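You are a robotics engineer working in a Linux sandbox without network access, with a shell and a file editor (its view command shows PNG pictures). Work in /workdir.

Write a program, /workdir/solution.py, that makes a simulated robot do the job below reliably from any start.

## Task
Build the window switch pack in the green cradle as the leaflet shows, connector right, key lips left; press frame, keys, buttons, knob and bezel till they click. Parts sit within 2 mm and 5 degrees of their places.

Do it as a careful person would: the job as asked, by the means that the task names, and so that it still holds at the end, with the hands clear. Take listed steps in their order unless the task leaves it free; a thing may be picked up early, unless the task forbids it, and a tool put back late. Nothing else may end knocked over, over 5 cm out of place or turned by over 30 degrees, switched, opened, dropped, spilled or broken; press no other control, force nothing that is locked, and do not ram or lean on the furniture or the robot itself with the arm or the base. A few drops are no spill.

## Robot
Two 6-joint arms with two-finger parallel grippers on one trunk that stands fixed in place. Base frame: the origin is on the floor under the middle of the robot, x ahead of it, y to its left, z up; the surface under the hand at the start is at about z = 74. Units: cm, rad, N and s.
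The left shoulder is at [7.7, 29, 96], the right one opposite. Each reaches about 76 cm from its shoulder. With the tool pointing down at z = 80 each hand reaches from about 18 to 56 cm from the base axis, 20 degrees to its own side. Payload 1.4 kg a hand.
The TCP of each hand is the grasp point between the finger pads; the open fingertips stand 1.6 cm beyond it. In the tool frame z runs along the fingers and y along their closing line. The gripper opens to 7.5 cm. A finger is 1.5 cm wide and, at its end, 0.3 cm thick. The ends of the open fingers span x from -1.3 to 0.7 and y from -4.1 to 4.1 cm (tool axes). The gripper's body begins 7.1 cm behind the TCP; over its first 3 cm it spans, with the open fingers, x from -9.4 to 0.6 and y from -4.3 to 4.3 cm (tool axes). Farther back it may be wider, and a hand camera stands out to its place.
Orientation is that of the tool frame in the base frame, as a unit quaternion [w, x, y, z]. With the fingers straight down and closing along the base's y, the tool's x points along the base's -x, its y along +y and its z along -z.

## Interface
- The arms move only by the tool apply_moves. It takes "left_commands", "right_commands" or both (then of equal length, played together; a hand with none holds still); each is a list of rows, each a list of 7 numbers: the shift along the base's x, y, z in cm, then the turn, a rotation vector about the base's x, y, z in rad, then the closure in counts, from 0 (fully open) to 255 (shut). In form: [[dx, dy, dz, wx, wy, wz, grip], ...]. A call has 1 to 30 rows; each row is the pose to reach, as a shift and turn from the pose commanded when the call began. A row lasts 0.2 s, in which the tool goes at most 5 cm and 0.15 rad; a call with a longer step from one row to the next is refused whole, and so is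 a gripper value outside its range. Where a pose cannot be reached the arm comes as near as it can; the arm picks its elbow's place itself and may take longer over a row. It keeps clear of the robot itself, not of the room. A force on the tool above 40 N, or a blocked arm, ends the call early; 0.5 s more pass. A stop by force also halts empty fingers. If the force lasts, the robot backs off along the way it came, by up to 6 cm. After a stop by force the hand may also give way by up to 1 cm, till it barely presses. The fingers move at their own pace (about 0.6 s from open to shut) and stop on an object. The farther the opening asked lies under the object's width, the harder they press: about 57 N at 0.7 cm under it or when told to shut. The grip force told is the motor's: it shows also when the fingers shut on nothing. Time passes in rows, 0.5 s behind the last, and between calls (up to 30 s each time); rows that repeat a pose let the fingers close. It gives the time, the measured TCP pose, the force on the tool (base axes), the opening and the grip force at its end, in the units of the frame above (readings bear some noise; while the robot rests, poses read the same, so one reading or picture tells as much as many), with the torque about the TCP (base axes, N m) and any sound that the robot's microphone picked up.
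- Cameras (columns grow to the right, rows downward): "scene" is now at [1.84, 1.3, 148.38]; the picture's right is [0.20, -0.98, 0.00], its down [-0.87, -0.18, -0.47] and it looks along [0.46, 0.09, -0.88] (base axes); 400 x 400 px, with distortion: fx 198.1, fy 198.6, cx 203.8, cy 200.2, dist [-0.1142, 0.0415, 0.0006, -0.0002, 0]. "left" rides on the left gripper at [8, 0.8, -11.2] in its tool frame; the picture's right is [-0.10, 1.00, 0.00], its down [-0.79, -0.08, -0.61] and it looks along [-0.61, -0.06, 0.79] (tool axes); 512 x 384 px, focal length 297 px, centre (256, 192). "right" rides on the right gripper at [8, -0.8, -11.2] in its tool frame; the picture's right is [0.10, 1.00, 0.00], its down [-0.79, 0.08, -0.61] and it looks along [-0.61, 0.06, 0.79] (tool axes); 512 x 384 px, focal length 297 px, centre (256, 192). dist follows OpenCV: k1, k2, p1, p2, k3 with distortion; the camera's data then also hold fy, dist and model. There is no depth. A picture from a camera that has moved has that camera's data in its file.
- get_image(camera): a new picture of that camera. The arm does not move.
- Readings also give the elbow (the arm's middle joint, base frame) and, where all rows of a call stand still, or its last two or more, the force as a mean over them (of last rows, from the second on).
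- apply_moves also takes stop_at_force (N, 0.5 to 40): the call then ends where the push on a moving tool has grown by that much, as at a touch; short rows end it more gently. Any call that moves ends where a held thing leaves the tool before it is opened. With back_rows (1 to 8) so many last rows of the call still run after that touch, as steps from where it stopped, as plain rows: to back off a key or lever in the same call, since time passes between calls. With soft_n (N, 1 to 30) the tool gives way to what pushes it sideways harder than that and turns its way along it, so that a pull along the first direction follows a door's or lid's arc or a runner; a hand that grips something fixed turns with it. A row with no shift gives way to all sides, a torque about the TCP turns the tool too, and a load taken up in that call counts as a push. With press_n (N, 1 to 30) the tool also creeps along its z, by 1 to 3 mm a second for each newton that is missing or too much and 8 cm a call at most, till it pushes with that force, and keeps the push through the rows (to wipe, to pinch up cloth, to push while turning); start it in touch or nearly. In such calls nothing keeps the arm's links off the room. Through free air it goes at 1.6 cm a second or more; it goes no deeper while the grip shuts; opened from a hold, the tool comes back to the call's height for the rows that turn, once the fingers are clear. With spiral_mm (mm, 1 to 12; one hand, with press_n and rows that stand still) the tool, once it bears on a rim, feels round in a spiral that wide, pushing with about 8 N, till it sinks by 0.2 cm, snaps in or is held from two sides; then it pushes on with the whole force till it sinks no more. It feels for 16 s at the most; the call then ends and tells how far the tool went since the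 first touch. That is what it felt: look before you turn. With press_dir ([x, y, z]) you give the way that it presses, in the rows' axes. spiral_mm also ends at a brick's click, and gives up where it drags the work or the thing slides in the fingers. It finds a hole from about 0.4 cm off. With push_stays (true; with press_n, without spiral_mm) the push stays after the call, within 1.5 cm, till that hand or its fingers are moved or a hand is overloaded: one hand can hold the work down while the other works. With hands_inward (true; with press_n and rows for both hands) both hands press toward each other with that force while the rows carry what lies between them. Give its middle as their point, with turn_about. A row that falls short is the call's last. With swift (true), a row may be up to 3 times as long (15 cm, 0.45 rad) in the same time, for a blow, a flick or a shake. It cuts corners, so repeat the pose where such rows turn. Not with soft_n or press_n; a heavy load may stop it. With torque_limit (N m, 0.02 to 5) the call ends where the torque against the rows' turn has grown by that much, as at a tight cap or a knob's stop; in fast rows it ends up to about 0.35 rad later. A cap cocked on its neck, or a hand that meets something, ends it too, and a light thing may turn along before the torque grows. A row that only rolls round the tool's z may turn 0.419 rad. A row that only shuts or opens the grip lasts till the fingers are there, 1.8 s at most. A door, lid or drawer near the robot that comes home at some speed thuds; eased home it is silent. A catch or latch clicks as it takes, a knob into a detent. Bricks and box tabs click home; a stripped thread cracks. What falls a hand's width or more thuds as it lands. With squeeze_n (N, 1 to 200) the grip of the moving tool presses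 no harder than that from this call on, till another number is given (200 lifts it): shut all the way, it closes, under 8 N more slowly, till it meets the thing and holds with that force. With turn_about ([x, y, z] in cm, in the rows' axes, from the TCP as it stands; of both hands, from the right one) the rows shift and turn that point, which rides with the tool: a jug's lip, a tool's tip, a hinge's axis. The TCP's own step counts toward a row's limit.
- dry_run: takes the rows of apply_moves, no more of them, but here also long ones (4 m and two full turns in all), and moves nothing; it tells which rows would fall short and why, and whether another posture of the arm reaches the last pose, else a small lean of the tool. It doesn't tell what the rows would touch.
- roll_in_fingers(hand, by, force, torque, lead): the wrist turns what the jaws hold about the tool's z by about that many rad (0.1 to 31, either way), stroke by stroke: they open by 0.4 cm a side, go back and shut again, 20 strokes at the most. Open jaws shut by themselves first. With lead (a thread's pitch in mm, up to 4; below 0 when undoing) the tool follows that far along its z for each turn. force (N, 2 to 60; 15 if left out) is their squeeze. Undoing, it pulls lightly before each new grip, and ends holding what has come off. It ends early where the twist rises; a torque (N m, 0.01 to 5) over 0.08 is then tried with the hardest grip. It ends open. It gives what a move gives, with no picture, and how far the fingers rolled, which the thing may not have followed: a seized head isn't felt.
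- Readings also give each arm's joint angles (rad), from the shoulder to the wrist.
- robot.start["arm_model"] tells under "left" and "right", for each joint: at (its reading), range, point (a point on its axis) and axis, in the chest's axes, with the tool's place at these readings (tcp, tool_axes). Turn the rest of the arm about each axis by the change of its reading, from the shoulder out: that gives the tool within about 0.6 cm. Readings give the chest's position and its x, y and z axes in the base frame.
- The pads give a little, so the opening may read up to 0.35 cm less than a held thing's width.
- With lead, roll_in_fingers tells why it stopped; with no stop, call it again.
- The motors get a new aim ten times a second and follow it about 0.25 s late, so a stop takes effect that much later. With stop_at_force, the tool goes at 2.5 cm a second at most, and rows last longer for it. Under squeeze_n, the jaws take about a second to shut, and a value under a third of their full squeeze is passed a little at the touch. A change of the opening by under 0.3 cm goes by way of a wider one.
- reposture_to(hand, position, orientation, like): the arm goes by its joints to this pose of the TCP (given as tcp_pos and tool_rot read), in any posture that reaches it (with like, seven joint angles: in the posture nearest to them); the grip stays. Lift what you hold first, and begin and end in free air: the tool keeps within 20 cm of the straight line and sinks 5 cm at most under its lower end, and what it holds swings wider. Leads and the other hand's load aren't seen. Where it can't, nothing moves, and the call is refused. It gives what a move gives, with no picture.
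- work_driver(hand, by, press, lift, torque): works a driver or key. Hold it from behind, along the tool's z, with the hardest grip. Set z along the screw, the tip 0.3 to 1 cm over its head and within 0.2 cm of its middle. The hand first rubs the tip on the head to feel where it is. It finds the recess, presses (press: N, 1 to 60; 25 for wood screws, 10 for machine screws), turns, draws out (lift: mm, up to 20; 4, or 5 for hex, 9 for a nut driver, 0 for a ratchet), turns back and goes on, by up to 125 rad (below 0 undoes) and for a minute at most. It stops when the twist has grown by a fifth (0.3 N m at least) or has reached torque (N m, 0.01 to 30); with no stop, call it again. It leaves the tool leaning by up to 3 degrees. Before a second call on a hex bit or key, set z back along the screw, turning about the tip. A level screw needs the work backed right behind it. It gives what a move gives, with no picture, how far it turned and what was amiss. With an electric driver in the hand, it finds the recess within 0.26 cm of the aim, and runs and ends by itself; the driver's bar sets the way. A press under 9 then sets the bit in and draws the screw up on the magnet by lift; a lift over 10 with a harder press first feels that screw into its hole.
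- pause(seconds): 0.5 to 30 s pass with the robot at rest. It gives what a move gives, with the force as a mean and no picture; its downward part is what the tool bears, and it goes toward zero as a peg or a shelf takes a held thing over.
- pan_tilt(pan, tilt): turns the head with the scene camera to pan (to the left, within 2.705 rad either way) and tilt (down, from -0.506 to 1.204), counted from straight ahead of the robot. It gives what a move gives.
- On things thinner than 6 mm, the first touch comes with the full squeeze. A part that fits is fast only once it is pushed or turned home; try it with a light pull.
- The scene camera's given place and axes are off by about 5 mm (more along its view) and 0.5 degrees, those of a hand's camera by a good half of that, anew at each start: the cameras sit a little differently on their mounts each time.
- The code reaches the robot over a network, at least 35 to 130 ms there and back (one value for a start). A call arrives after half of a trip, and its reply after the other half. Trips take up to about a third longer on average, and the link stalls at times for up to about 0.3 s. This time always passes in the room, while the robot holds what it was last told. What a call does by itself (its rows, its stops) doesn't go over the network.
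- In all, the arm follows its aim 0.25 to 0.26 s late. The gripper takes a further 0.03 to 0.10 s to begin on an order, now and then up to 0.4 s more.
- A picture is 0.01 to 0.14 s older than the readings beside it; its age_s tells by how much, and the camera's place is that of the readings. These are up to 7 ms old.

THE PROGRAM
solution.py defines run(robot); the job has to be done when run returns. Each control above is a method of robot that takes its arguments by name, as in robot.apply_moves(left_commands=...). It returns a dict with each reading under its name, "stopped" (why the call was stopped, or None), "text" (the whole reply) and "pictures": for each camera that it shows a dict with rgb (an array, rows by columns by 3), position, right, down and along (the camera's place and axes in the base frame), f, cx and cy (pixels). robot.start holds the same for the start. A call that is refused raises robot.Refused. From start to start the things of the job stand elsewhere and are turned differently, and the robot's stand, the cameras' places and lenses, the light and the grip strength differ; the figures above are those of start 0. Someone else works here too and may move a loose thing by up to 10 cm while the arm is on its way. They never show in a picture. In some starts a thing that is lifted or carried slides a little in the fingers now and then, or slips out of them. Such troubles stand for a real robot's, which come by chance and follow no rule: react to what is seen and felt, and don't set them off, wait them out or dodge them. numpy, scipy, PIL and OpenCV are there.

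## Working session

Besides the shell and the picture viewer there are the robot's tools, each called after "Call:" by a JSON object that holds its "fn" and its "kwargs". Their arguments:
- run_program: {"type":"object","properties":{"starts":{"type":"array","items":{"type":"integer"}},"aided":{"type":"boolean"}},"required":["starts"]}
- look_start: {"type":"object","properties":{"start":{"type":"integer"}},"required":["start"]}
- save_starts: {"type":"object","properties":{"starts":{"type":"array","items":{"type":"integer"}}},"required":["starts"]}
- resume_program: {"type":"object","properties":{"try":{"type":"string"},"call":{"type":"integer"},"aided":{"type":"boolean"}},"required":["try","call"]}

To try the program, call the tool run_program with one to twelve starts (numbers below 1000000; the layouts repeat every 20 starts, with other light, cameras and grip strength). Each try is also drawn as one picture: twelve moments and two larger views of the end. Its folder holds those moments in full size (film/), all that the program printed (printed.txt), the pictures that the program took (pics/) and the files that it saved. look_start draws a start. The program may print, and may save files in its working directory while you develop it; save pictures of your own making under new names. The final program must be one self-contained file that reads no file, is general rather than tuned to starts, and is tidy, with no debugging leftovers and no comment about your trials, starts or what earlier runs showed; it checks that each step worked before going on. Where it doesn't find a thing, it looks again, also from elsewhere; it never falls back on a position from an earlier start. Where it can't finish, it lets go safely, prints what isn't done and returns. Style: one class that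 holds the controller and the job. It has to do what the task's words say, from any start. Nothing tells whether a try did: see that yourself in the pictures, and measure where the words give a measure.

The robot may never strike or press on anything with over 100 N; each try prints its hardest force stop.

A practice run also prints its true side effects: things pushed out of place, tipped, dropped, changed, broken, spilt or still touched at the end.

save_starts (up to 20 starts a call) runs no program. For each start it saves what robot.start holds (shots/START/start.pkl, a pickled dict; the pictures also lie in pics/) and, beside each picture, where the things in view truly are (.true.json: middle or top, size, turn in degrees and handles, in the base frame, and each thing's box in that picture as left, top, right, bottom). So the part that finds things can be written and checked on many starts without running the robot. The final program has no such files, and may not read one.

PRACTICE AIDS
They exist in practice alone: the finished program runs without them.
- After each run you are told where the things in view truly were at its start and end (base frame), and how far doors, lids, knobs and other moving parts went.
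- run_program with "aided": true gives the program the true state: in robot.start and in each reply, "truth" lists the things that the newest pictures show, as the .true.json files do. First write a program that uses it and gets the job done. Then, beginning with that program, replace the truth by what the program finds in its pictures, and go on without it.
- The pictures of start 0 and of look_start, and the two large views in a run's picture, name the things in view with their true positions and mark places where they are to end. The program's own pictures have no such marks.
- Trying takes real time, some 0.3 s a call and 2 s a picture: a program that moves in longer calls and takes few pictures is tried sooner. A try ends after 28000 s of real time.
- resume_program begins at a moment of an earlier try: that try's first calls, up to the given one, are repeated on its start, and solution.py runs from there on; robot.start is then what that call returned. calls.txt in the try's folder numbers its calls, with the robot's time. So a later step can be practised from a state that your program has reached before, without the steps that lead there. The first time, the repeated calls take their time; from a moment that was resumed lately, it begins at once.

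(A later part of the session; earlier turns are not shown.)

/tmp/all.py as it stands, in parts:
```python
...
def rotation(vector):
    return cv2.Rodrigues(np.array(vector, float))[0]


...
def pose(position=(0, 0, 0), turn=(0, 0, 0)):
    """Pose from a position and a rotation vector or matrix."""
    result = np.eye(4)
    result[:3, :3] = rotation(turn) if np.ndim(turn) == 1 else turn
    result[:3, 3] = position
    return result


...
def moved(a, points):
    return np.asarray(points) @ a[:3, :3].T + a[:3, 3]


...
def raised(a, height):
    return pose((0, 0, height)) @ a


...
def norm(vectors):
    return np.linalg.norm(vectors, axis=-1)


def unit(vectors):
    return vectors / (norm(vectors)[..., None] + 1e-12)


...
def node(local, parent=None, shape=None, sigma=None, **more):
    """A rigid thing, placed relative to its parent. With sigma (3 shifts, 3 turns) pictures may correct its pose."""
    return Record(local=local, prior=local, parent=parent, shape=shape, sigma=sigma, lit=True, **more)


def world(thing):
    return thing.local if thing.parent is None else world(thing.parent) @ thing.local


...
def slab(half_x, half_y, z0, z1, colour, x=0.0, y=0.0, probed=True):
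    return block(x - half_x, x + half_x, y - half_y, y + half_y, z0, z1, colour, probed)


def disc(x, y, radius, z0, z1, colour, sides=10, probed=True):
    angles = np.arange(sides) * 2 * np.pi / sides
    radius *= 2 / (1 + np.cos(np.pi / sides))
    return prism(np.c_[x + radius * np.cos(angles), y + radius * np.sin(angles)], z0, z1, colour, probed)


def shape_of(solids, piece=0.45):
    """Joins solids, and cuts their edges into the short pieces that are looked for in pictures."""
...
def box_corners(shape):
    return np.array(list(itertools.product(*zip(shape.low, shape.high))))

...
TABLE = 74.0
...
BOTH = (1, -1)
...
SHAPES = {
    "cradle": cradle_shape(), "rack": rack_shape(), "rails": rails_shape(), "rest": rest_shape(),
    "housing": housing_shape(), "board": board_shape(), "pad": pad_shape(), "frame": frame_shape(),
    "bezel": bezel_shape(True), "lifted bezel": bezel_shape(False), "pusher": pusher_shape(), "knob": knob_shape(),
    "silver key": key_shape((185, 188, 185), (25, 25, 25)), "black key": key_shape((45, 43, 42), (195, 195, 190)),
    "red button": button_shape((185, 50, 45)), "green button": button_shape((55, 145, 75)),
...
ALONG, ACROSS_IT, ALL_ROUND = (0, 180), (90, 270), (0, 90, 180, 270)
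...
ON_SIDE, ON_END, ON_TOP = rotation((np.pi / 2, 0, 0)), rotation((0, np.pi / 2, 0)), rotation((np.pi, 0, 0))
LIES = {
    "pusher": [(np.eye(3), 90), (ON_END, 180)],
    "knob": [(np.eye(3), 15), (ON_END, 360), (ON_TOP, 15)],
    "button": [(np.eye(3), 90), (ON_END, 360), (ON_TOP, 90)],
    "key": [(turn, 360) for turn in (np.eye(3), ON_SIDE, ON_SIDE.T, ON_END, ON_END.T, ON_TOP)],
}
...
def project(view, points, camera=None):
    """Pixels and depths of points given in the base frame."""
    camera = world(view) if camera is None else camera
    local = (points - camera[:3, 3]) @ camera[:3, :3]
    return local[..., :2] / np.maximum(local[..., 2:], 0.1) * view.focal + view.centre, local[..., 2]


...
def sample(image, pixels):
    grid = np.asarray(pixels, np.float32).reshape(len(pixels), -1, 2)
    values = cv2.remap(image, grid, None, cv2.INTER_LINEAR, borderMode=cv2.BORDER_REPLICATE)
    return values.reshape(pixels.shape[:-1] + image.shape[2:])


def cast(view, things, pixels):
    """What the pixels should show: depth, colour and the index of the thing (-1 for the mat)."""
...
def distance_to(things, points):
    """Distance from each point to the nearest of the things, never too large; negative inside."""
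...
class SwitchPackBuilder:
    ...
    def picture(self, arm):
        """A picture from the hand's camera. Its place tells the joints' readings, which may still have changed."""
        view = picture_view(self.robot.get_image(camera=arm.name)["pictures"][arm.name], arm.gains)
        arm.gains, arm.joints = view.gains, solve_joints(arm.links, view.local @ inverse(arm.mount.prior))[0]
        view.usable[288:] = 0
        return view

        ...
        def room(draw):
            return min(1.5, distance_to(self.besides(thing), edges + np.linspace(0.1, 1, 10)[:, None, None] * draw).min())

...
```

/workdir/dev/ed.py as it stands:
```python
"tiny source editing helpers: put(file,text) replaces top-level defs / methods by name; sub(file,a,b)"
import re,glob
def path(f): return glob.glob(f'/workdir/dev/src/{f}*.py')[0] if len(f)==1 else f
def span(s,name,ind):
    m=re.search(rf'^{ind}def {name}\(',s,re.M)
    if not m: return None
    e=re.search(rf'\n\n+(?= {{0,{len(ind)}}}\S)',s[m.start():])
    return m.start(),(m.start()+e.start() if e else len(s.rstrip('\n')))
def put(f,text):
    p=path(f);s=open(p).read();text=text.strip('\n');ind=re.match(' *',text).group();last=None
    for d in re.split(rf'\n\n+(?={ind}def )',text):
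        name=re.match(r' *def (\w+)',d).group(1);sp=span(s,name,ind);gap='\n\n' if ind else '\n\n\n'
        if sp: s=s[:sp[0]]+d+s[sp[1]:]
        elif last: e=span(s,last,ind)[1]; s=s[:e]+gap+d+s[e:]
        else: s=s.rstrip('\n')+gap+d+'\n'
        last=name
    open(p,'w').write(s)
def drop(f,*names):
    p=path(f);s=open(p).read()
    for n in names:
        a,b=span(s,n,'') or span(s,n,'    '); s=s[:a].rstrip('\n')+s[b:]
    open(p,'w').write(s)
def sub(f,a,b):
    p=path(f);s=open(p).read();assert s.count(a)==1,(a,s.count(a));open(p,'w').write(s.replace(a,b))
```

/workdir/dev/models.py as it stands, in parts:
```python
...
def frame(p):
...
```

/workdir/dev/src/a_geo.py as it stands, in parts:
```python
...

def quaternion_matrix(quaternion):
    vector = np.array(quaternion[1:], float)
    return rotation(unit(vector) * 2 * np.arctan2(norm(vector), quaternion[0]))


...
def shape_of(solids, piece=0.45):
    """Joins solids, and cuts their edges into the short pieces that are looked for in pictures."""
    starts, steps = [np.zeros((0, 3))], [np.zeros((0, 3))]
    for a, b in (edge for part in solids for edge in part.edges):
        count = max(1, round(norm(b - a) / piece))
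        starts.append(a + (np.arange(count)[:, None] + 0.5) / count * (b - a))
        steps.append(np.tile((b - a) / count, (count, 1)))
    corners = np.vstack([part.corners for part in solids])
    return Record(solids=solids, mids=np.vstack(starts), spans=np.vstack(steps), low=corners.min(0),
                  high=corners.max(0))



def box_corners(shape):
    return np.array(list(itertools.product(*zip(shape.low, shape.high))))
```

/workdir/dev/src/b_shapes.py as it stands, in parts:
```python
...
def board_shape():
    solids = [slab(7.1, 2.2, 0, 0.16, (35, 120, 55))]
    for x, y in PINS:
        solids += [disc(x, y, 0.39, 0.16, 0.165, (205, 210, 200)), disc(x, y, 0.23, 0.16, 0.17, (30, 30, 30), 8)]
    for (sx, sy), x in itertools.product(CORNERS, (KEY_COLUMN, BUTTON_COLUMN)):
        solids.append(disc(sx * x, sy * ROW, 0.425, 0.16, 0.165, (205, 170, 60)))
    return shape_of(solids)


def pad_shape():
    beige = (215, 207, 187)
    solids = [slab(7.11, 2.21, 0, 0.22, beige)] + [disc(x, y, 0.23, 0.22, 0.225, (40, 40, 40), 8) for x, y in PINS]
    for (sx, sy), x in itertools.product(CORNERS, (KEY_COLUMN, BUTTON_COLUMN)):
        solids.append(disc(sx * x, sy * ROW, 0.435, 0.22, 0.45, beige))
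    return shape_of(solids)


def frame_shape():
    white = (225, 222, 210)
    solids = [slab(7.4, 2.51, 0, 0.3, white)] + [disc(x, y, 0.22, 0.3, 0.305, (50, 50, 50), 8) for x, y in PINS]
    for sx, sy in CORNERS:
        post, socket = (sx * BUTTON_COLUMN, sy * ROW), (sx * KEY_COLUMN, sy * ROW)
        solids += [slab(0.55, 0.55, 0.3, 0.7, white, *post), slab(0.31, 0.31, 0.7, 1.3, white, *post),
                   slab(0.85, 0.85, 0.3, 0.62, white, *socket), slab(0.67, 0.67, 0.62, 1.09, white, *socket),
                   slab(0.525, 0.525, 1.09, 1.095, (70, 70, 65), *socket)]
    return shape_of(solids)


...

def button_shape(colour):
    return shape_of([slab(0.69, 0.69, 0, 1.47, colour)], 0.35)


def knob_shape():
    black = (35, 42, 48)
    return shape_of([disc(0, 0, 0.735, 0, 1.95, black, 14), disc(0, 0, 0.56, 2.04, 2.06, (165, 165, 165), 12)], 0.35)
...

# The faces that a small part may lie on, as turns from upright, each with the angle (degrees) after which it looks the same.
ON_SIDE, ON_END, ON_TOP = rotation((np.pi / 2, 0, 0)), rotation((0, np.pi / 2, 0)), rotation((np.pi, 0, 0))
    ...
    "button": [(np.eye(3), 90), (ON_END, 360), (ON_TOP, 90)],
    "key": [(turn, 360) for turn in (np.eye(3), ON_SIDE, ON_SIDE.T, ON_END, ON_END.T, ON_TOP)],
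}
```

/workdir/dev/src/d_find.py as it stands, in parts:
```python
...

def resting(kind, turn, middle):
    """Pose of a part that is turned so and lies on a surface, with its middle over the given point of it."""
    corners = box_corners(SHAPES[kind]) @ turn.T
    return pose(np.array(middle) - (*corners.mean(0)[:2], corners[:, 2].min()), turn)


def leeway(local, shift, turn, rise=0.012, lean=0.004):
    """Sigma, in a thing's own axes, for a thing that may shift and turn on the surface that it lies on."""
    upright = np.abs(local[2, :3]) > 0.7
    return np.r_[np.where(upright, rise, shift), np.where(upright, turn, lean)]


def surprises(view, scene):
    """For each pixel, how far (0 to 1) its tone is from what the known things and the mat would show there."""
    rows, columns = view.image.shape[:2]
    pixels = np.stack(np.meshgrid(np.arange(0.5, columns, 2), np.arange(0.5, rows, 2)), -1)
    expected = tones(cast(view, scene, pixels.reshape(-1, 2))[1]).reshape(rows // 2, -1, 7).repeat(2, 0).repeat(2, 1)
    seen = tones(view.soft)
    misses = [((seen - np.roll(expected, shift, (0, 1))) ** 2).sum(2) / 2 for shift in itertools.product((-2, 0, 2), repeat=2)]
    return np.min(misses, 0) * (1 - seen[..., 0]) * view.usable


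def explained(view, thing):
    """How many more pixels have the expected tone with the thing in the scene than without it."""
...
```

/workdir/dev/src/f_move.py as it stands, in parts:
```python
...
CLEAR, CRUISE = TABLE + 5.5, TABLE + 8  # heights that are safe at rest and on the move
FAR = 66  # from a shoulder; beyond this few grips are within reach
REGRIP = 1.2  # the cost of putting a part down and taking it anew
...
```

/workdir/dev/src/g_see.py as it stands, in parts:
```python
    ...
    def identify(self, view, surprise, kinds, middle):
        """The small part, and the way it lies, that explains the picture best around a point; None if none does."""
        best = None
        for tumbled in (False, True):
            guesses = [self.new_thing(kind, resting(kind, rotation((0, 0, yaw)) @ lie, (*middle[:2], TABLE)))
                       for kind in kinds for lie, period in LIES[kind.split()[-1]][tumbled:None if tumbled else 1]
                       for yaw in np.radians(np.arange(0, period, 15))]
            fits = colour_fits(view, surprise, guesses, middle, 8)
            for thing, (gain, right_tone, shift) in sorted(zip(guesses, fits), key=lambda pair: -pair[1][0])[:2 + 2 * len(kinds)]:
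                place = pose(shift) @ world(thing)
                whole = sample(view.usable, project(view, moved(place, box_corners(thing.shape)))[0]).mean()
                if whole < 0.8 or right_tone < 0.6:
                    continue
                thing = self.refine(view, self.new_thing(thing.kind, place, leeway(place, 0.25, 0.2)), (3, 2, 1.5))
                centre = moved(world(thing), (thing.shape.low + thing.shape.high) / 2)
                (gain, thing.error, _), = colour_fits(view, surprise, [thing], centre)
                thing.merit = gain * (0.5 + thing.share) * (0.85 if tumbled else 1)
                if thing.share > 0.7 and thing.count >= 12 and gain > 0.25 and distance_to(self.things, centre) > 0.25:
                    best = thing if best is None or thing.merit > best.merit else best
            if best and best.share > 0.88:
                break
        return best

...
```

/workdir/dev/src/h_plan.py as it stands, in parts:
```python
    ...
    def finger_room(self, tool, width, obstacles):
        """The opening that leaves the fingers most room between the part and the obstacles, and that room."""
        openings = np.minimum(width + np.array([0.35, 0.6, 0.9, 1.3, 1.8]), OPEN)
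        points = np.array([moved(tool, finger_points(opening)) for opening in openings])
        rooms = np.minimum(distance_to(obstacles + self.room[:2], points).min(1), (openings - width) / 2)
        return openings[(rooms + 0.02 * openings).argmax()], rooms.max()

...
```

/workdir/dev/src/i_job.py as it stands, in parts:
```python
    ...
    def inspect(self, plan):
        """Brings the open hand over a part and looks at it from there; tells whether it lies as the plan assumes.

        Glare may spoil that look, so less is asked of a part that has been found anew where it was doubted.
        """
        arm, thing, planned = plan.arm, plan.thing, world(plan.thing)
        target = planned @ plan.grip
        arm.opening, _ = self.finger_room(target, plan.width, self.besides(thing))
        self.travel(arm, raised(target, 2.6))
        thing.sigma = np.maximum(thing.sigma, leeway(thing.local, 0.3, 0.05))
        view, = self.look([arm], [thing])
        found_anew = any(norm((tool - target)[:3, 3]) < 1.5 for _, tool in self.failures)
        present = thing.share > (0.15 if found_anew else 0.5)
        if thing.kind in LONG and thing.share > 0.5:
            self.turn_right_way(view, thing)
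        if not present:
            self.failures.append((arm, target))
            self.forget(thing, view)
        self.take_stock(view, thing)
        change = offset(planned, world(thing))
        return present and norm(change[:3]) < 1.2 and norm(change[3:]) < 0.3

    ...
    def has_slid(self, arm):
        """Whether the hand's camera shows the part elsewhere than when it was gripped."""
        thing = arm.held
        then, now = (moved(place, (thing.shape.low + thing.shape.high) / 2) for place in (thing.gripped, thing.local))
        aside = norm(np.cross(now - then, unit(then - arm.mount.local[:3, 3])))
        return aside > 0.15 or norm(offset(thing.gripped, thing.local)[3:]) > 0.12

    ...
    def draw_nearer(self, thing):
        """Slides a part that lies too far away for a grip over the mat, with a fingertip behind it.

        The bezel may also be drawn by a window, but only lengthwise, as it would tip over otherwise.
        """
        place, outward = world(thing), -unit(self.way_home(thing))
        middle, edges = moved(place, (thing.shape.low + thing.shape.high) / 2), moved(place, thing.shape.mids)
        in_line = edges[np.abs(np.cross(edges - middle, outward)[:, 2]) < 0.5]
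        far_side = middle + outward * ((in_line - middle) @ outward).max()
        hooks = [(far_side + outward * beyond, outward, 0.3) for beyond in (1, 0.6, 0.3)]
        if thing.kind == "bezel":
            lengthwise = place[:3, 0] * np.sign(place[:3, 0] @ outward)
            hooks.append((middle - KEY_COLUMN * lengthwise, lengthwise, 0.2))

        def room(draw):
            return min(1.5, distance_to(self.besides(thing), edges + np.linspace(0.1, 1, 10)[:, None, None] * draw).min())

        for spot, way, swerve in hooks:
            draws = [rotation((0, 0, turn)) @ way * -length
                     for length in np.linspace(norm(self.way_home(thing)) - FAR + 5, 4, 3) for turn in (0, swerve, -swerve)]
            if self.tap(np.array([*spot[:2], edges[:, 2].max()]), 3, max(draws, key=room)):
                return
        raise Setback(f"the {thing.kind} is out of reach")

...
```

```bash
cd /workdir/dev && cat > t.py <<'EOF'
from ed import *
sub('h','''        rooms = np.minimum(distance_to(obstacles + self.room[:2], points).min(1), (openings - width) / 2)
''','''        distances = np.minimum(distance_to(obstacles + self.room[1:2], points), distance_to(self.room[:1], points + (0, 0, HOVER)) - 0.8)
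        rooms = np.minimum(distances.min(1), (openings - width) / 2)
''')
sub('f','FAR = 66','HOVER = 2.6  # over a grip, where the hand stops to look at the part\nFAR = 66')
sub('i','raised(target, 2.6)','raised(target, HOVER)')
# shapes: undersides and marks
sub('b','disc(x, y, 0.23, 0.16, 0.17, (30, 30, 30), 8)','disc(x, y, 0.23, -0.005, 0.17, (30, 30, 30), 8)')
sub('b','disc(x, y, 0.23, 0.22, 0.225, (40, 40, 40), 8)','disc(x, y, 0.23, -0.005, 0.225, (40, 40, 40), 8)')
sub('b','disc(x, y, 0.22, 0.3, 0.305, (50, 50, 50), 8)','disc(x, y, 0.22, -0.005, 0.305, (50, 50, 50), 8)')
put('b','''
def button_shape(colour):
    seam = slab(0.695, 0.695, 0.8, 0.86, np.multiply(colour, 0.8), probed=False)
    socket = slab(0.33, 0.33, -0.005, 0, np.multiply(colour, 0.6), probed=False)
    return shape_of([slab(0.69, 0.69, 0, 1.47, colour), seam, socket], 0.35)
''')
sub('b','''# The faces that a small part may lie on,''','''# The faces that a part may lie on,''')
sub('b','''ON_END.T, ON_TOP)],
''','''ON_END.T, ON_TOP)],
    **dict.fromkeys(["board", "pad", "frame"], [(np.eye(3), 180), (ON_TOP, 180)]),
    **dict.fromkeys(["housing", "bezel"], [(np.eye(3), 180), (ON_TOP, 180), (ON_SIDE, 360)]),
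''')
put('d','''
def resting(kind, turn, middle):
    """Pose of a part that is turned so and lies on a surface, with its middle over the given point of it."""
    corners = box_corners(SHAPES[kind]) @ turn.T
    return pose(np.array(middle) - (*corners.mean(0)[:2], corners[:, 2].min()), turn)


def ground(things, points):
    """The height of the things, or of the table, under each of some points."""
    middle = points[:, :2].mean(0)
    view = node(pose((*middle, 900), ON_TOP), focal=900 - TABLE, centre=np.zeros(2))
    return np.maximum(900 - cast(view, things, (points[:, :2] - middle) * (1, -1))[0], TABLE)


def bedded(shape, place, things):
    """The pose in which a level part comes to lie on the things under it: tilted so that its middle is lowest."""
    points = moved(place, np.stack(np.meshgrid(*np.linspace(shape.low, shape.high, 28).T), -1).reshape(-1, 3))
    points = points[points[:, 2] < points[:, 2].min() + 0.003]
    middle, slopes = points.mean(0), np.array(list(itertools.product(np.linspace(-0.6, 0.6, 31), repeat=2)))
    levels = (ground(things, points) - slopes @ (points - middle)[:, :2].T).max(1)
    best = (levels + 0.2 * norm(slopes)).argmin()
    return pose((*middle[:2], levels[best]), np.arctan((slopes[best, 1], -slopes[best, 0], 0))) @ pose(-middle) @ place
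''')
sub('a','''def box_corners(shape):
    return np.array(list(itertools.product(*zip(shape.low, shape.high))))
''','''def box_corners(shape):
    return np.array(list(itertools.product(*zip(shape.low, shape.high))))


def middle_of(thing):
    return moved(world(thing), thing.shape.middle)

''')
sub('a','high=corners.max(0))\n\n','high=corners.max(0), middle=(corners.min(0) + corners.max(0)) / 2)\n')
drop('a','quaternion_matrix')
sub('g','centre = moved(world(thing), (thing.shape.low + thing.shape.high) / 2)','centre = middle_of(thing)')
sub('i','moved(place, (thing.shape.low + thing.shape.high) / 2) for','moved(place, thing.shape.middle) for')
sub('i','middle, edges = moved(place, (thing.shape.low + thing.shape.high) / 2),','middle, edges = middle_of(thing),')
put('d','''
def look_alikes(shape):
    """The turns of a small part about its middle after which it fills nearly the same box, as poses in its frame."""
    turns = [rotation((0, 0, yaw)) @ lie for lie, _ in LIES["key"] for yaw in np.radians(ALL_ROUND)]
    size = shape.high - shape.low
    return [pose(shape.middle, turn) @ pose(-shape.middle) for turn in turns if np.abs(np.abs(turn @ size) - size).max() < 0.15]


def mark_misfits(view, things):
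    """For guesses that fill the same box: how badly the marks on their faces agree with the picture."""
    shape, place, line = things[0].shape, world(things[0]), np.linspace(-0.36, 0.36, 29)
    misfits = np.zeros(len(things))
    for axis, side in itertools.product(range(3), BOTH):
        face = np.roll(np.stack([np.full((29, 29), side / 2), *np.meshgrid(line, line)], -1), axis, -1)
        points = moved(place, shape.middle + face * (shape.high - shape.low))
        pixels, facing = project(view, points)[0], side * place[:3, axis] @ unit(world(view)[:3, 3] - points[14, 14])
        if facing > 0.3 and sample(view.usable, pixels).mean() > 0.9:
            expected = np.array([cast(view, [thing], pixels.reshape(-1, 2))[1].sum(1).reshape(29, 29) for thing in things])
            misses = np.log((sample(view.image, pixels).sum(2) + 30) / (ndimage.gaussian_filter(expected, (0, 1.2, 1.2)) + 30))
            misfits += facing * (misses - ndimage.gaussian_filter(misses, (0, 6, 6), mode="nearest")).var((1, 2))
    return misfits
''')
EOF
python3 t.py; grep -n "LIES\|lit\b" src/*.py | cut -c1-170
```

```text
src/a_geo.py:82:    return Record(local=local, prior=local, parent=parent, shape=shape, sigma=sigma, lit=True, **more)
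src/b_shapes.py:202:LIES = {
src/c_vis.py:52:            shade = 0.58 + 0.42 * thing.lit * np.maximum(normals[entries[:, hit].argmax(0), 2], -0.4)
src/d_find.py:189:    for kinds, tone in zip(kinds_by_tone, [*cv2.split(seen[..., 1:5]), seen[..., 5] + seen[..., 6]]):
src/d_find.py:230:    turns = [rotation((0, 0, yaw)) @ lie for lie, _ in LIES["key"] for yaw in np.radians(ALL_ROUND)]
src/e_kin.py:157:    for rank, (places, facings, width, top, bites) in enumerate(HANDLES[kind.split()[-1]]):
src/f_move.py:87:        for batch in np.array_split(aims, (len(aims) + 29) // 30):
src/g_see.py:213:            if thing.share > (0.5 if thing.lit else 0.3):
src/g_see.py:332:                       for kind in kinds for lie, period in LIES[kind.split()[-1]][tumbled:None if tumbled else 1]
src/i_job.py:118:        thing.parent, thing.lit, thing.width, arm.held = arm.hand, thing.kind in LONG, plan.width, thing
src/i_job.py:145:        thing.parent, thing.local, thing.lit, thing.play = self.bench, inverse(self.bench.local) @ place, True, 0
src/i_job.py:346:        for force, spot in [*itertools.product((10, 20) if step.clicks else (3,), PRESS_SPOTS[step.kind.split()[-1]]), (0, None)]:
src/i_job.py:356:                self.tap(moved(world(earlier), PRESS_SPOTS[earlier.kind.split()[-1]][0]), 12)
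```

```bash
cd /workdir/dev && wc -l src/*.py && cat src/a_geo.py src/b_shapes.py
```

```text
   151 src/a_geo.py
   209 src/b_shapes.py
   194 src/c_vis.py
   247 src/d_find.py
   173 src/e_kin.py
   286 src/f_move.py
   427 src/g_see.py
    94 src/h_plan.py
   436 src/i_job.py
  2217 total
"""Builds the window switch pack in its cradle.

Lengths are in cm, angles in rad unless a name or a comment says degrees. A pose is a 4 x 4 matrix. A part's own frame
has x toward the connector, y toward the pins and z up, with the origin in the middle of its underside.
"""
import contextlib
import functools
import itertools
from types import SimpleNamespace as Record

import cv2
import numpy as np
from numpy.lib.stride_tricks import sliding_window_view
from scipy import fft, ndimage
from scipy.spatial.distance import cdist


# ---------------------------------------------------------------------------------------------------------- poses

def rotation(vector):
    return cv2.Rodrigues(np.array(vector, float))[0]


def rotvec(matrix):
    """Rotation vector of a rotation matrix, exact for tiny angles too."""
    half = np.array([matrix[2, 1] - matrix[1, 2], matrix[0, 2] - matrix[2, 0], matrix[1, 0] - matrix[0, 1]]) / 2
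    sine, cosine = np.sqrt(half @ half), (np.trace(matrix) - 1) / 2
    if sine > 1e-6:
        return half * np.arctan2(sine, cosine) / sine
    return half if cosine > 0 else cv2.Rodrigues(np.array(matrix))[0].ravel()


def pose(position=(0, 0, 0), turn=(0, 0, 0)):
    """Pose from a position and a rotation vector or matrix."""
    result = np.eye(4)
    result[:3, :3] = rotation(turn) if np.ndim(turn) == 1 else turn
    result[:3, 3] = position
    return result


def inverse(a):
    return pose(-a[:3, 3] @ a[:3, :3], a[:3, :3].T)


def moved(a, points):
    return np.asarray(points) @ a[:3, :3].T + a[:3, 3]


def carried(poses, points):
    """Like moved, for many poses at once."""
    return points @ np.swapaxes(poses[..., :3, :3], -1, -2) + poses[..., None, :3, 3]


def offset(a, b):
    """Shift and turn that lead from pose a to pose b, in the axes of a."""
    return np.concatenate([(b[:3, 3] - a[:3, 3]) @ a[:3, :3], rotvec(a[:3, :3].T @ b[:3, :3])])


def raised(a, height):
    return pose((0, 0, height)) @ a


def heading(a):
    return np.arctan2(a[1, 0], a[0, 0])


def norm(vectors):
    return np.linalg.norm(vectors, axis=-1)


def unit(vectors):
    return vectors / (norm(vectors)[..., None] + 1e-12)


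def squared_up(matrix):
    left, _, right = np.linalg.svd(matrix)
    return left @ right


def node(local, parent=None, shape=None, sigma=None, **more):
    """A rigid thing, placed relative to its parent. With sigma (3 shifts, 3 turns) pictures may correct its pose."""
    return Record(local=local, prior=local, parent=parent, shape=shape, sigma=sigma, lit=True, **more)


def world(thing):
    return thing.local if thing.parent is None else world(thing.parent) @ thing.local


def lineage(thing):
    return [] if thing is None else [thing] + lineage(thing.parent)


def among(thing, things):
    return any(thing is other for other in things)


# --------------------------------------------------------------------------------------------------------- shapes

def solid(lower, upper, colour, probed=True):
    """Convex solid between two rings of points. The edges of a probed one are looked for in pictures."""
    lower, upper = np.array(lower, float), np.array(upper, float)
    corners = np.vstack([lower, upper])
    pairs = [(i, (i + 1) % len(lower)) for i in range(len(lower))]
    faces = [lower, upper] + [np.array([lower[i], lower[j], upper[j], upper[i]]) for i, j in pairs]
    normals = unit(np.array([np.cross(face, np.roll(face, -1, 0)).sum(0) for face in faces]))
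    centres = np.array([face.mean(0) for face in faces])
    normals *= np.sign(((centres - corners.mean(0)) * normals).sum(1))[:, None]
    edges = [(upper[i], upper[j]) for i, j in pairs]
    if norm(upper[0] - lower[0]) > 0.03:
        edges += [(lower[i], lower[j]) for i, j in pairs] + list(zip(lower, upper))
    return Record(corners=corners, normals=normals, levels=(normals * centres).sum(1),
                  colour=np.array(colour, np.float32), edges=edges if probed else [])


def prism(outline, z0, z1, colour, probed=True):
    return solid([(x, y, z0) for x, y in outline], [(x, y, z1) for x, y in outline], colour, probed)


def block(x0, x1, y0, y1, z0, z1, colour, probed=True):
    return prism([(x0, y0), (x1, y0), (x1, y1), (x0, y1)], z0, z1, colour, probed)


def slab(half_x, half_y, z0, z1, colour, x=0.0, y=0.0, probed=True):
    return block(x - half_x, x + half_x, y - half_y, y + half_y, z0, z1, colour, probed)


def disc(x, y, radius, z0, z1, colour, sides=10, probed=True):
    angles = np.arange(sides) * 2 * np.pi / sides
    radius *= 2 / (1 + np.cos(np.pi / sides))
    return prism(np.c_[x + radius * np.cos(angles), y + radius * np.sin(angles)], z0, z1, colour, probed)


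def shape_of(solids, piece=0.45):
    """Joins solids, and cuts their edges into the short pieces that are looked for in pictures."""
    starts, steps = [np.zeros((0, 3))], [np.zeros((0, 3))]
    for a, b in (edge for part in solids for edge in part.edges):
        count = max(1, round(norm(b - a) / piece))
        starts.append(a + (np.arange(count)[:, None] + 0.5) / count * (b - a))
        steps.append(np.tile((b - a) / count, (count, 1)))
    corners = np.vstack([part.corners for part in solids])
    return Record(solids=solids, mids=np.vstack(starts), spans=np.vstack(steps), low=corners.min(0),
                  high=corners.max(0), middle=(corners.min(0) + corners.max(0)) / 2)


def box_corners(shape):
    return np.array(list(itertools.product(*zip(shape.low, shape.high))))


def middle_of(thing):
    return moved(world(thing), thing.shape.middle)


# ------------------------------------------------------------------------------------------- the parts of the job

TABLE = 74.0
PLATE = 0.75
MAT = (80, 160, 205)
BOTH = (1, -1)
CORNERS = list(itertools.product(BOTH, BOTH))
KEY_COLUMN, BUTTON_COLUMN, ROW = 2.1, 5.8, 1.2
PINS = [(4.2, 1.4), (-4.2, 1.4)]


def cradle_shape():
    def wall(x0, x1, y0, y1, cut_x, cut_y):
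        foot = [(x0, y0), (x1, y0), (x1, y1), (x0, y1)]
        top = [(x0 + cut_x, y0 + cut_y), (x1, y0 + cut_y), (x1, y1), (x0 + cut_x, y1)]
        green = (55, 115, 65)
        return [prism(foot, 0, 0.46, green), solid([(*p, 0.46) for p in foot], [(*p, 0.63) for p in top], green)]

    solids = [block(-8.37, 9.19, -4.79, 4.79, -PLATE, 0, (125, 125, 125)),
              block(-3.11, 3.11, -4.57, -3.64, 0, 0.04, (210, 210, 200)), *wall(-7.44, -8.03, -3.14, 3.14, -0.13, 0)]
    for sy in BOTH:
        solids += wall(7.44, 8.03, sy * 1.26, sy * 3.14, 0.13, 0)
    for sx, sy in CORNERS:
        solids += wall(sx * 4.01, sx * 7.44, sy * 2.55, sy * 3.14, 0, sy * 0.13)
        solids.append(disc(0.4 + sx * 7.8, sy * 4.02, 0.38, 0.05, 0.2, (185, 185, 180)))
    return shape_of(solids)


def rack_shape():
    holes = [slab(0.47, 0.47, 0.85, 0.855, (70, 70, 70), x) for x in (-6, -2, 2, 6)]
    return shape_of([slab(7.63, 1.42, 0, 0.85, (185, 187, 187))] + holes)


def rails_shape():
    rails = [slab(0.4, 6.2, 0.25, 1.24, (185, 187, 187), s * 5.2) for s in BOTH]
    return shape_of([slab(6.21, 6.21, 0, 0.25, (110, 110, 110))] + rails)


def rest_shape():
    rails = [slab(0.5, 2.4, 0.2, 0.98, (185, 187, 187), s * 5.2) for s in BOTH]
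    return shape_of([slab(5.7, 2.4, 0, 0.2, (110, 110, 110))] + rails)


def housing_shape():
    grey = (60, 58, 60)
    solids = [slab(7.4, 2.5, 0, 0.55, grey), block(7.4, 8.86, -1.13, 1.13, 0, 0.93, (200, 197, 187))]
    solids += [block(sx * 7.24, sx * 7.4, -2.5, 2.5, 0.55, 1.14, grey) for sx in BOTH]
    solids += [block(sx * 1.52, sx * 7.24, sy * 2.35, sy * 2.5, 0.55, 1.14, grey) for sx, sy in CORNERS]
    return shape_of(solids + [disc(x, y, 0.15, 0.55, 1.8, grey, 6, False) for x, y in PINS])


def board_shape():
    solids = [slab(7.1, 2.2, 0, 0.16, (35, 120, 55))]
    for x, y in PINS:
        solids += [disc(x, y, 0.39, 0.16, 0.165, (205, 210, 200)), disc(x, y, 0.23, -0.005, 0.17, (30, 30, 30), 8)]
    for (sx, sy), x in itertools.product(CORNERS, (KEY_COLUMN, BUTTON_COLUMN)):
        solids.append(disc(sx * x, sy * ROW, 0.425, 0.16, 0.165, (205, 170, 60)))
    return shape_of(solids)


def pad_shape():
    beige = (215, 207, 187)
    solids = [slab(7.11, 2.21, 0, 0.22, beige)] + [disc(x, y, 0.23, -0.005, 0.225, (40, 40, 40), 8) for x, y in PINS]
    for (sx, sy), x in itertools.product(CORNERS, (KEY_COLUMN, BUTTON_COLUMN)):
        solids.append(disc(sx * x, sy * ROW, 0.435, 0.22, 0.45, beige))
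    return shape_of(solids)


def frame_shape():
    white = (225, 222, 210)
    solids = [slab(7.4, 2.51, 0, 0.3, white)] + [disc(x, y, 0.22, -0.005, 0.305, (50, 50, 50), 8) for x, y in PINS]
    for sx, sy in CORNERS:
        post, socket = (sx * BUTTON_COLUMN, sy * ROW), (sx * KEY_COLUMN, sy * ROW)
        solids += [slab(0.55, 0.55, 0.3, 0.7, white, *post), slab(0.31, 0.31, 0.7, 1.3, white, *post),
                   slab(0.85, 0.85, 0.3, 0.62, white, *socket), slab(0.67, 0.67, 0.62, 1.09, white, *socket),
                   slab(0.525, 0.525, 1.09, 1.095, (70, 70, 65), *socket)]
    return shape_of(solids)


def bezel_shape(on_mat):
    grey = (95, 95, 98)
    solids = [slab(0.61, 2.2, 1.25, 1.49, grey)] + [slab(7.5, 2.66, 0, 0.01, np.multiply(MAT, 0.4), probed=False)] * on_mat
    for s in BOTH:
        solids += [block(s * 3.59, s * 4.98, -2.2, 2.2, 1.25, 1.49, grey),
                   block(s * 6.61, s * 7.79, -2.2, 2.2, 1.25, 1.49, grey),
                   block(-7.79, 7.79, s * 2.2, s * 2.86, 1.25, 1.49, grey),
                   block(-7.79, 7.79, s * 2.66, s * 2.86, 0, 1.25, grey),
                   block(s * 7.5, s * 7.79, -2.66, 2.66, 0, 1.25, grey)]
    solids += [block(sx * 4.98, sx * 6.61, sy * 2.04, sy * 2.2, 1.25, 1.49, grey) for sx, sy in CORNERS]
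    return shape_of(solids)


def pusher_shape():
    rings = [[(sx * half, sy * half, z) for sx, sy in ((1, 1), (-1, 1), (-1, -1), (1, -1))]
             for half, z in ((0.29, 0), (0.395, 0.24), (0.395, 1.84), (0.29, 2))]
    return shape_of([solid(a, b, (235, 135, 65)) for a, b in zip(rings, rings[1:])], 0.35)


def key_shape(cap, mark):
    def section(x, low, top):
        return [(x, s * y, z) for s in BOTH for y, z in ((0.925, low), (0.925, top - 0.15), (0.84, top))[::s]]

    sections = [section(-1.38, 1.53, 1.77), section(-0.27, 1.43, 1.76), section(1.04, 1.38, 1.56)]
    arrow = prism([(-0.74, 0), (-0.24, -0.33), (-0.24, 0.33)], 1.765, 1.78, mark)
    return shape_of([slab(1.1, 0.93, 0, 1.45, (40, 45, 50)), arrow]
                    + [solid(a, b, cap) for a, b in zip(sections, sections[1:])], 0.35)


def button_shape(colour):
    seam = slab(0.695, 0.695, 0.8, 0.86, np.multiply(colour, 0.8), probed=False)
    socket = slab(0.33, 0.33, -0.005, 0, np.multiply(colour, 0.6), probed=False)
    return shape_of([slab(0.69, 0.69, 0, 1.47, colour), seam, socket], 0.35)


def knob_shape():
    black = (35, 42, 48)
    return shape_of([disc(0, 0, 0.735, 0, 1.95, black, 14), disc(0, 0, 0.56, 2.04, 2.06, (165, 165, 165), 12)], 0.35)


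def finger_shape(side):
    def ring(up, inner, outer):
        back = -FINGER_HALF - 0.85 * (up - FINGER_SECTIONS[0, 0])
        return [(x, side * y, FINGER_END - up) for x, y in ((FINGER_HALF, inner), (FINGER_HALF, outer), (back, outer), (back, inner))]

    rings = [ring(*section) for section in FINGER_SECTIONS]
    return shape_of([solid(a, b, (60, 62, 62), k < 2) for k, (a, b) in enumerate(zip(rings, rings[1:]))])


FINGER_END, FINGER_HALF = 1.62, 0.65
FINGERTIP = np.array([0, 0, FINGER_END - 0.4])
FINGER_SECTIONS = np.array([(0.22, -0.01, 0.268), (2.85, 0.065, 0.753), (6.68, 0.314, 2.33), (8.92, 0.32, 2.33)])
FINGERS = [finger_shape(side) for side in BOTH]
FINGER_SKIN = np.array([(x, y, FINGER_END - up) for up in (0, 0.4, 0.8, 1.3, 2, 2.8, 4, 5.5)
                        for x in np.linspace(FINGER_HALF, -FINGER_HALF - 0.8 * up, int(3.6 + min(up, 3) * 1.4))
                        for y in (0, np.interp(up, FINGER_SECTIONS[:, 0], FINGER_SECTIONS[:, 2]))])
FINGER_SPHERES = [(-0.3, 0.6, 0.9), (-1.4, -1.8, 1.8), (-2.6, -4.4, 2.6)]
KNUCKLES = np.array([(x, y * half, z) for x, half, z in ((-9.4, 4.3, -7.1), (9.5, 2, -10)) for y in np.linspace(-1, 1, 5)])
HAND_SPHERES = np.array([(x, y, z, 3.25) for x, z in ((-7.3, -8.3), (-2, -8.65)) for y in (-3.4, 3.4)]
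                        + [(-4.4, 0, -13, 4), (-4.4, 0, -17, 4.5), (3.5, 0, -12.5, 1.6), (8.3, 0, -11.6, 1.9)])
PALM = shape_of([block(-9.4, 0.6, -4.3, 4.3, -9.6, -6.2, (60, 62, 62), False),
                 disc(-4.4, 0, 3, -20, -9.6, (60, 62, 62), 8, False)])
SHAPES = {
    "cradle": cradle_shape(), "rack": rack_shape(), "rails": rails_shape(), "rest": rest_shape(),
    "housing": housing_shape(), "board": board_shape(), "pad": pad_shape(), "frame": frame_shape(),
    "bezel": bezel_shape(True), "lifted bezel": bezel_shape(False), "pusher": pusher_shape(), "knob": knob_shape(),
    "silver key": key_shape((185, 188, 185), (25, 25, 25)), "black key": key_shape((45, 43, 42), (195, 195, 190)),
    "red button": button_shape((185, 50, 45)), "green button": button_shape((55, 145, 75)),
    "blue button": button_shape((55, 85, 175)),
    "stand": shape_of([slab(6.2, 6.2, 0, 0.25, (110, 110, 110), probed=False)]),
    "leaflet": shape_of([block(-22.5, 22.5, 0, 12, -1, 30, (205, 200, 188), False)]),
    "chest": shape_of([block(-12, 16.5, -42, 42, 79, 85.3, (60, 60, 60), False)]),
}

STANDS = ["rack", "rails", "rest"]
LONG = ["housing", "board", "pad", "frame", "bezel"]

# The leaflet's steps: the part, the part that guides it, its place, how far over that place it first meets something,
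# and whether it clicks.
STEPS = [Record(kind=kind, base=base, seat=pose((x, y, z)), entry=entry, clicks=clicks) for kind, base, x, y, z, entry, clicks in [
    ("housing", "cradle", 0, 0, 0.8, 0.6, False),
    ("board", "housing", 0, 0, 1.38, 1.2, False),
    ("pad", "housing", 0, 0, 1.52, 1.05, False),
    ("frame", "housing", 0, 0, 1.96, 0.6, True),
    *[("pusher", "frame", sx * KEY_COLUMN, sy * ROW, 1.93, 1.1, False) for sx in (-1, 1) for sy in BOTH],
    *[("silver key", "frame", -KEY_COLUMN, sy * ROW, 2.58, 0.55, True) for sy in BOTH],
    *[("black key", "frame", KEY_COLUMN, sy * ROW, 2.58, 0.55, True) for sy in BOTH],
    ("red button", "frame", -BUTTON_COLUMN, -ROW, 2.67, 0.65, True),
    ("knob", "frame", -BUTTON_COLUMN, ROW, 2.67, 0.65, True),
    ("green button", "frame", BUTTON_COLUMN, -ROW, 2.67, 0.65, True),
    ("blue button", "frame", BUTTON_COLUMN, ROW, 2.67, 0.65, True),
    ("bezel", "frame", 0, 0, 2.0, 1.5, True),
]]

# Where a part is taken from above: x or (x, y), the directions (degrees from x) that the hand may face, the width between the
# fingers, the height of the top there, and how deep the fingertips go below it. With the first of these it is built in.
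ALONG, ACROSS_IT, ALL_ROUND = (0, 180), (90, 270), (0, 90, 180, 270)
HANDLES = {
    "housing": [((-2.5, 2.5), ALONG, 5.0, 1.15, [0.9]), ((-5.8, 5.8), ALONG, 5.0, 1.15, [0.95]),
                ((-7.32,), ACROSS_IT, 0.16, 1.15, [0.55]), ((8.05,), ACROSS_IT, 1.62, 1.15, [0.58])],
    "board": [((0,), ALONG, 4.4, 0.16, [0.6, 0.4, 0.16]), ((-6.6, -5.8, -3, 3, 5.8, 6.6), ALONG, 4.4, 0.16, [0.65, 0.16])],
    "pad": [((0,), ALONG, 4.42, 0.22, [0.7, 0.45, 0.22]), ((-6.6, -5.8, -3, 3, 5.8, 6.6), ALONG, 4.42, 0.22, [0.7, 0.22])],
    "frame": [((0,), ALONG, 5.0, 0.3, [0.65, 0.3]), ((-4, 4), ALONG, 5.0, 0.3, [0.7, 0.3])],
    "bezel": [((0,), ALONG, 5.72, 1.49, [1.05]), ((-6, -3, 3, 6), ALONG, 5.72, 1.49, [1.2]),
              (list(itertools.product((-4.28, 0, 4.28), (-1.2, 0, 1.2))), ACROSS_IT, 1.3, 1.49, [0.7])],
    "pusher": [((0,), ALL_ROUND, 0.8, 2.0, [0.95])],
    "key": [((0,), ALONG, 1.88, 1.76, [1.05]), ((-0.5, 0.5), ALONG, 1.88, 1.76, [1.05])],
    "button": [((0,), ALL_ROUND, 1.4, 1.47, [1.0])],
    "knob": [((0,), range(0, 360, 15), 1.48, 2.05, [1.15])],
}

# Where a finger may press on a part.
PRESS_SPOTS = {
    "housing": [(x, -0.3, 0.58) for x in (0, -5.5, 5.5)], "board": [(x, 1.0, 0.16) for x in (0, -2.6, 2.6)],
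    "pad": [(0, 1.0, 0.22), (-4, -0.3, 0.22), (4, -0.3, 0.22)], "frame": [(x, 0, 0.3) for x in (0, -4.1, 4.1)],
    "bezel": [(x, 0, 1.49) for x in (0, -4.3, 4.2)], "pusher": [(0, 0, 2.0)], "key": [(0, 0, 1.74)],
    "button": [(0, 0, 1.47)], "knob": [(0, 0, 2.05)],
}

# The faces that a part may lie on, as turns from upright, each with the angle (degrees) after which it looks the same.
ON_SIDE, ON_END, ON_TOP = rotation((np.pi / 2, 0, 0)), rotation((0, np.pi / 2, 0)), rotation((np.pi, 0, 0))
LIES = {
    "pusher": [(np.eye(3), 90), (ON_END, 180)],
    "knob": [(np.eye(3), 15), (ON_END, 360), (ON_TOP, 15)],
    "button": [(np.eye(3), 90), (ON_END, 360), (ON_TOP, 90)],
    "key": [(turn, 360) for turn in (np.eye(3), ON_SIDE, ON_SIDE.T, ON_END, ON_END.T, ON_TOP)],
    **dict.fromkeys(["board", "pad", "frame"], [(np.eye(3), 180), (ON_TOP, 180)]),
    **dict.fromkeys(["housing", "bezel"], [(np.eye(3), 180), (ON_TOP, 180), (ON_SIDE, 360)]),
}
```

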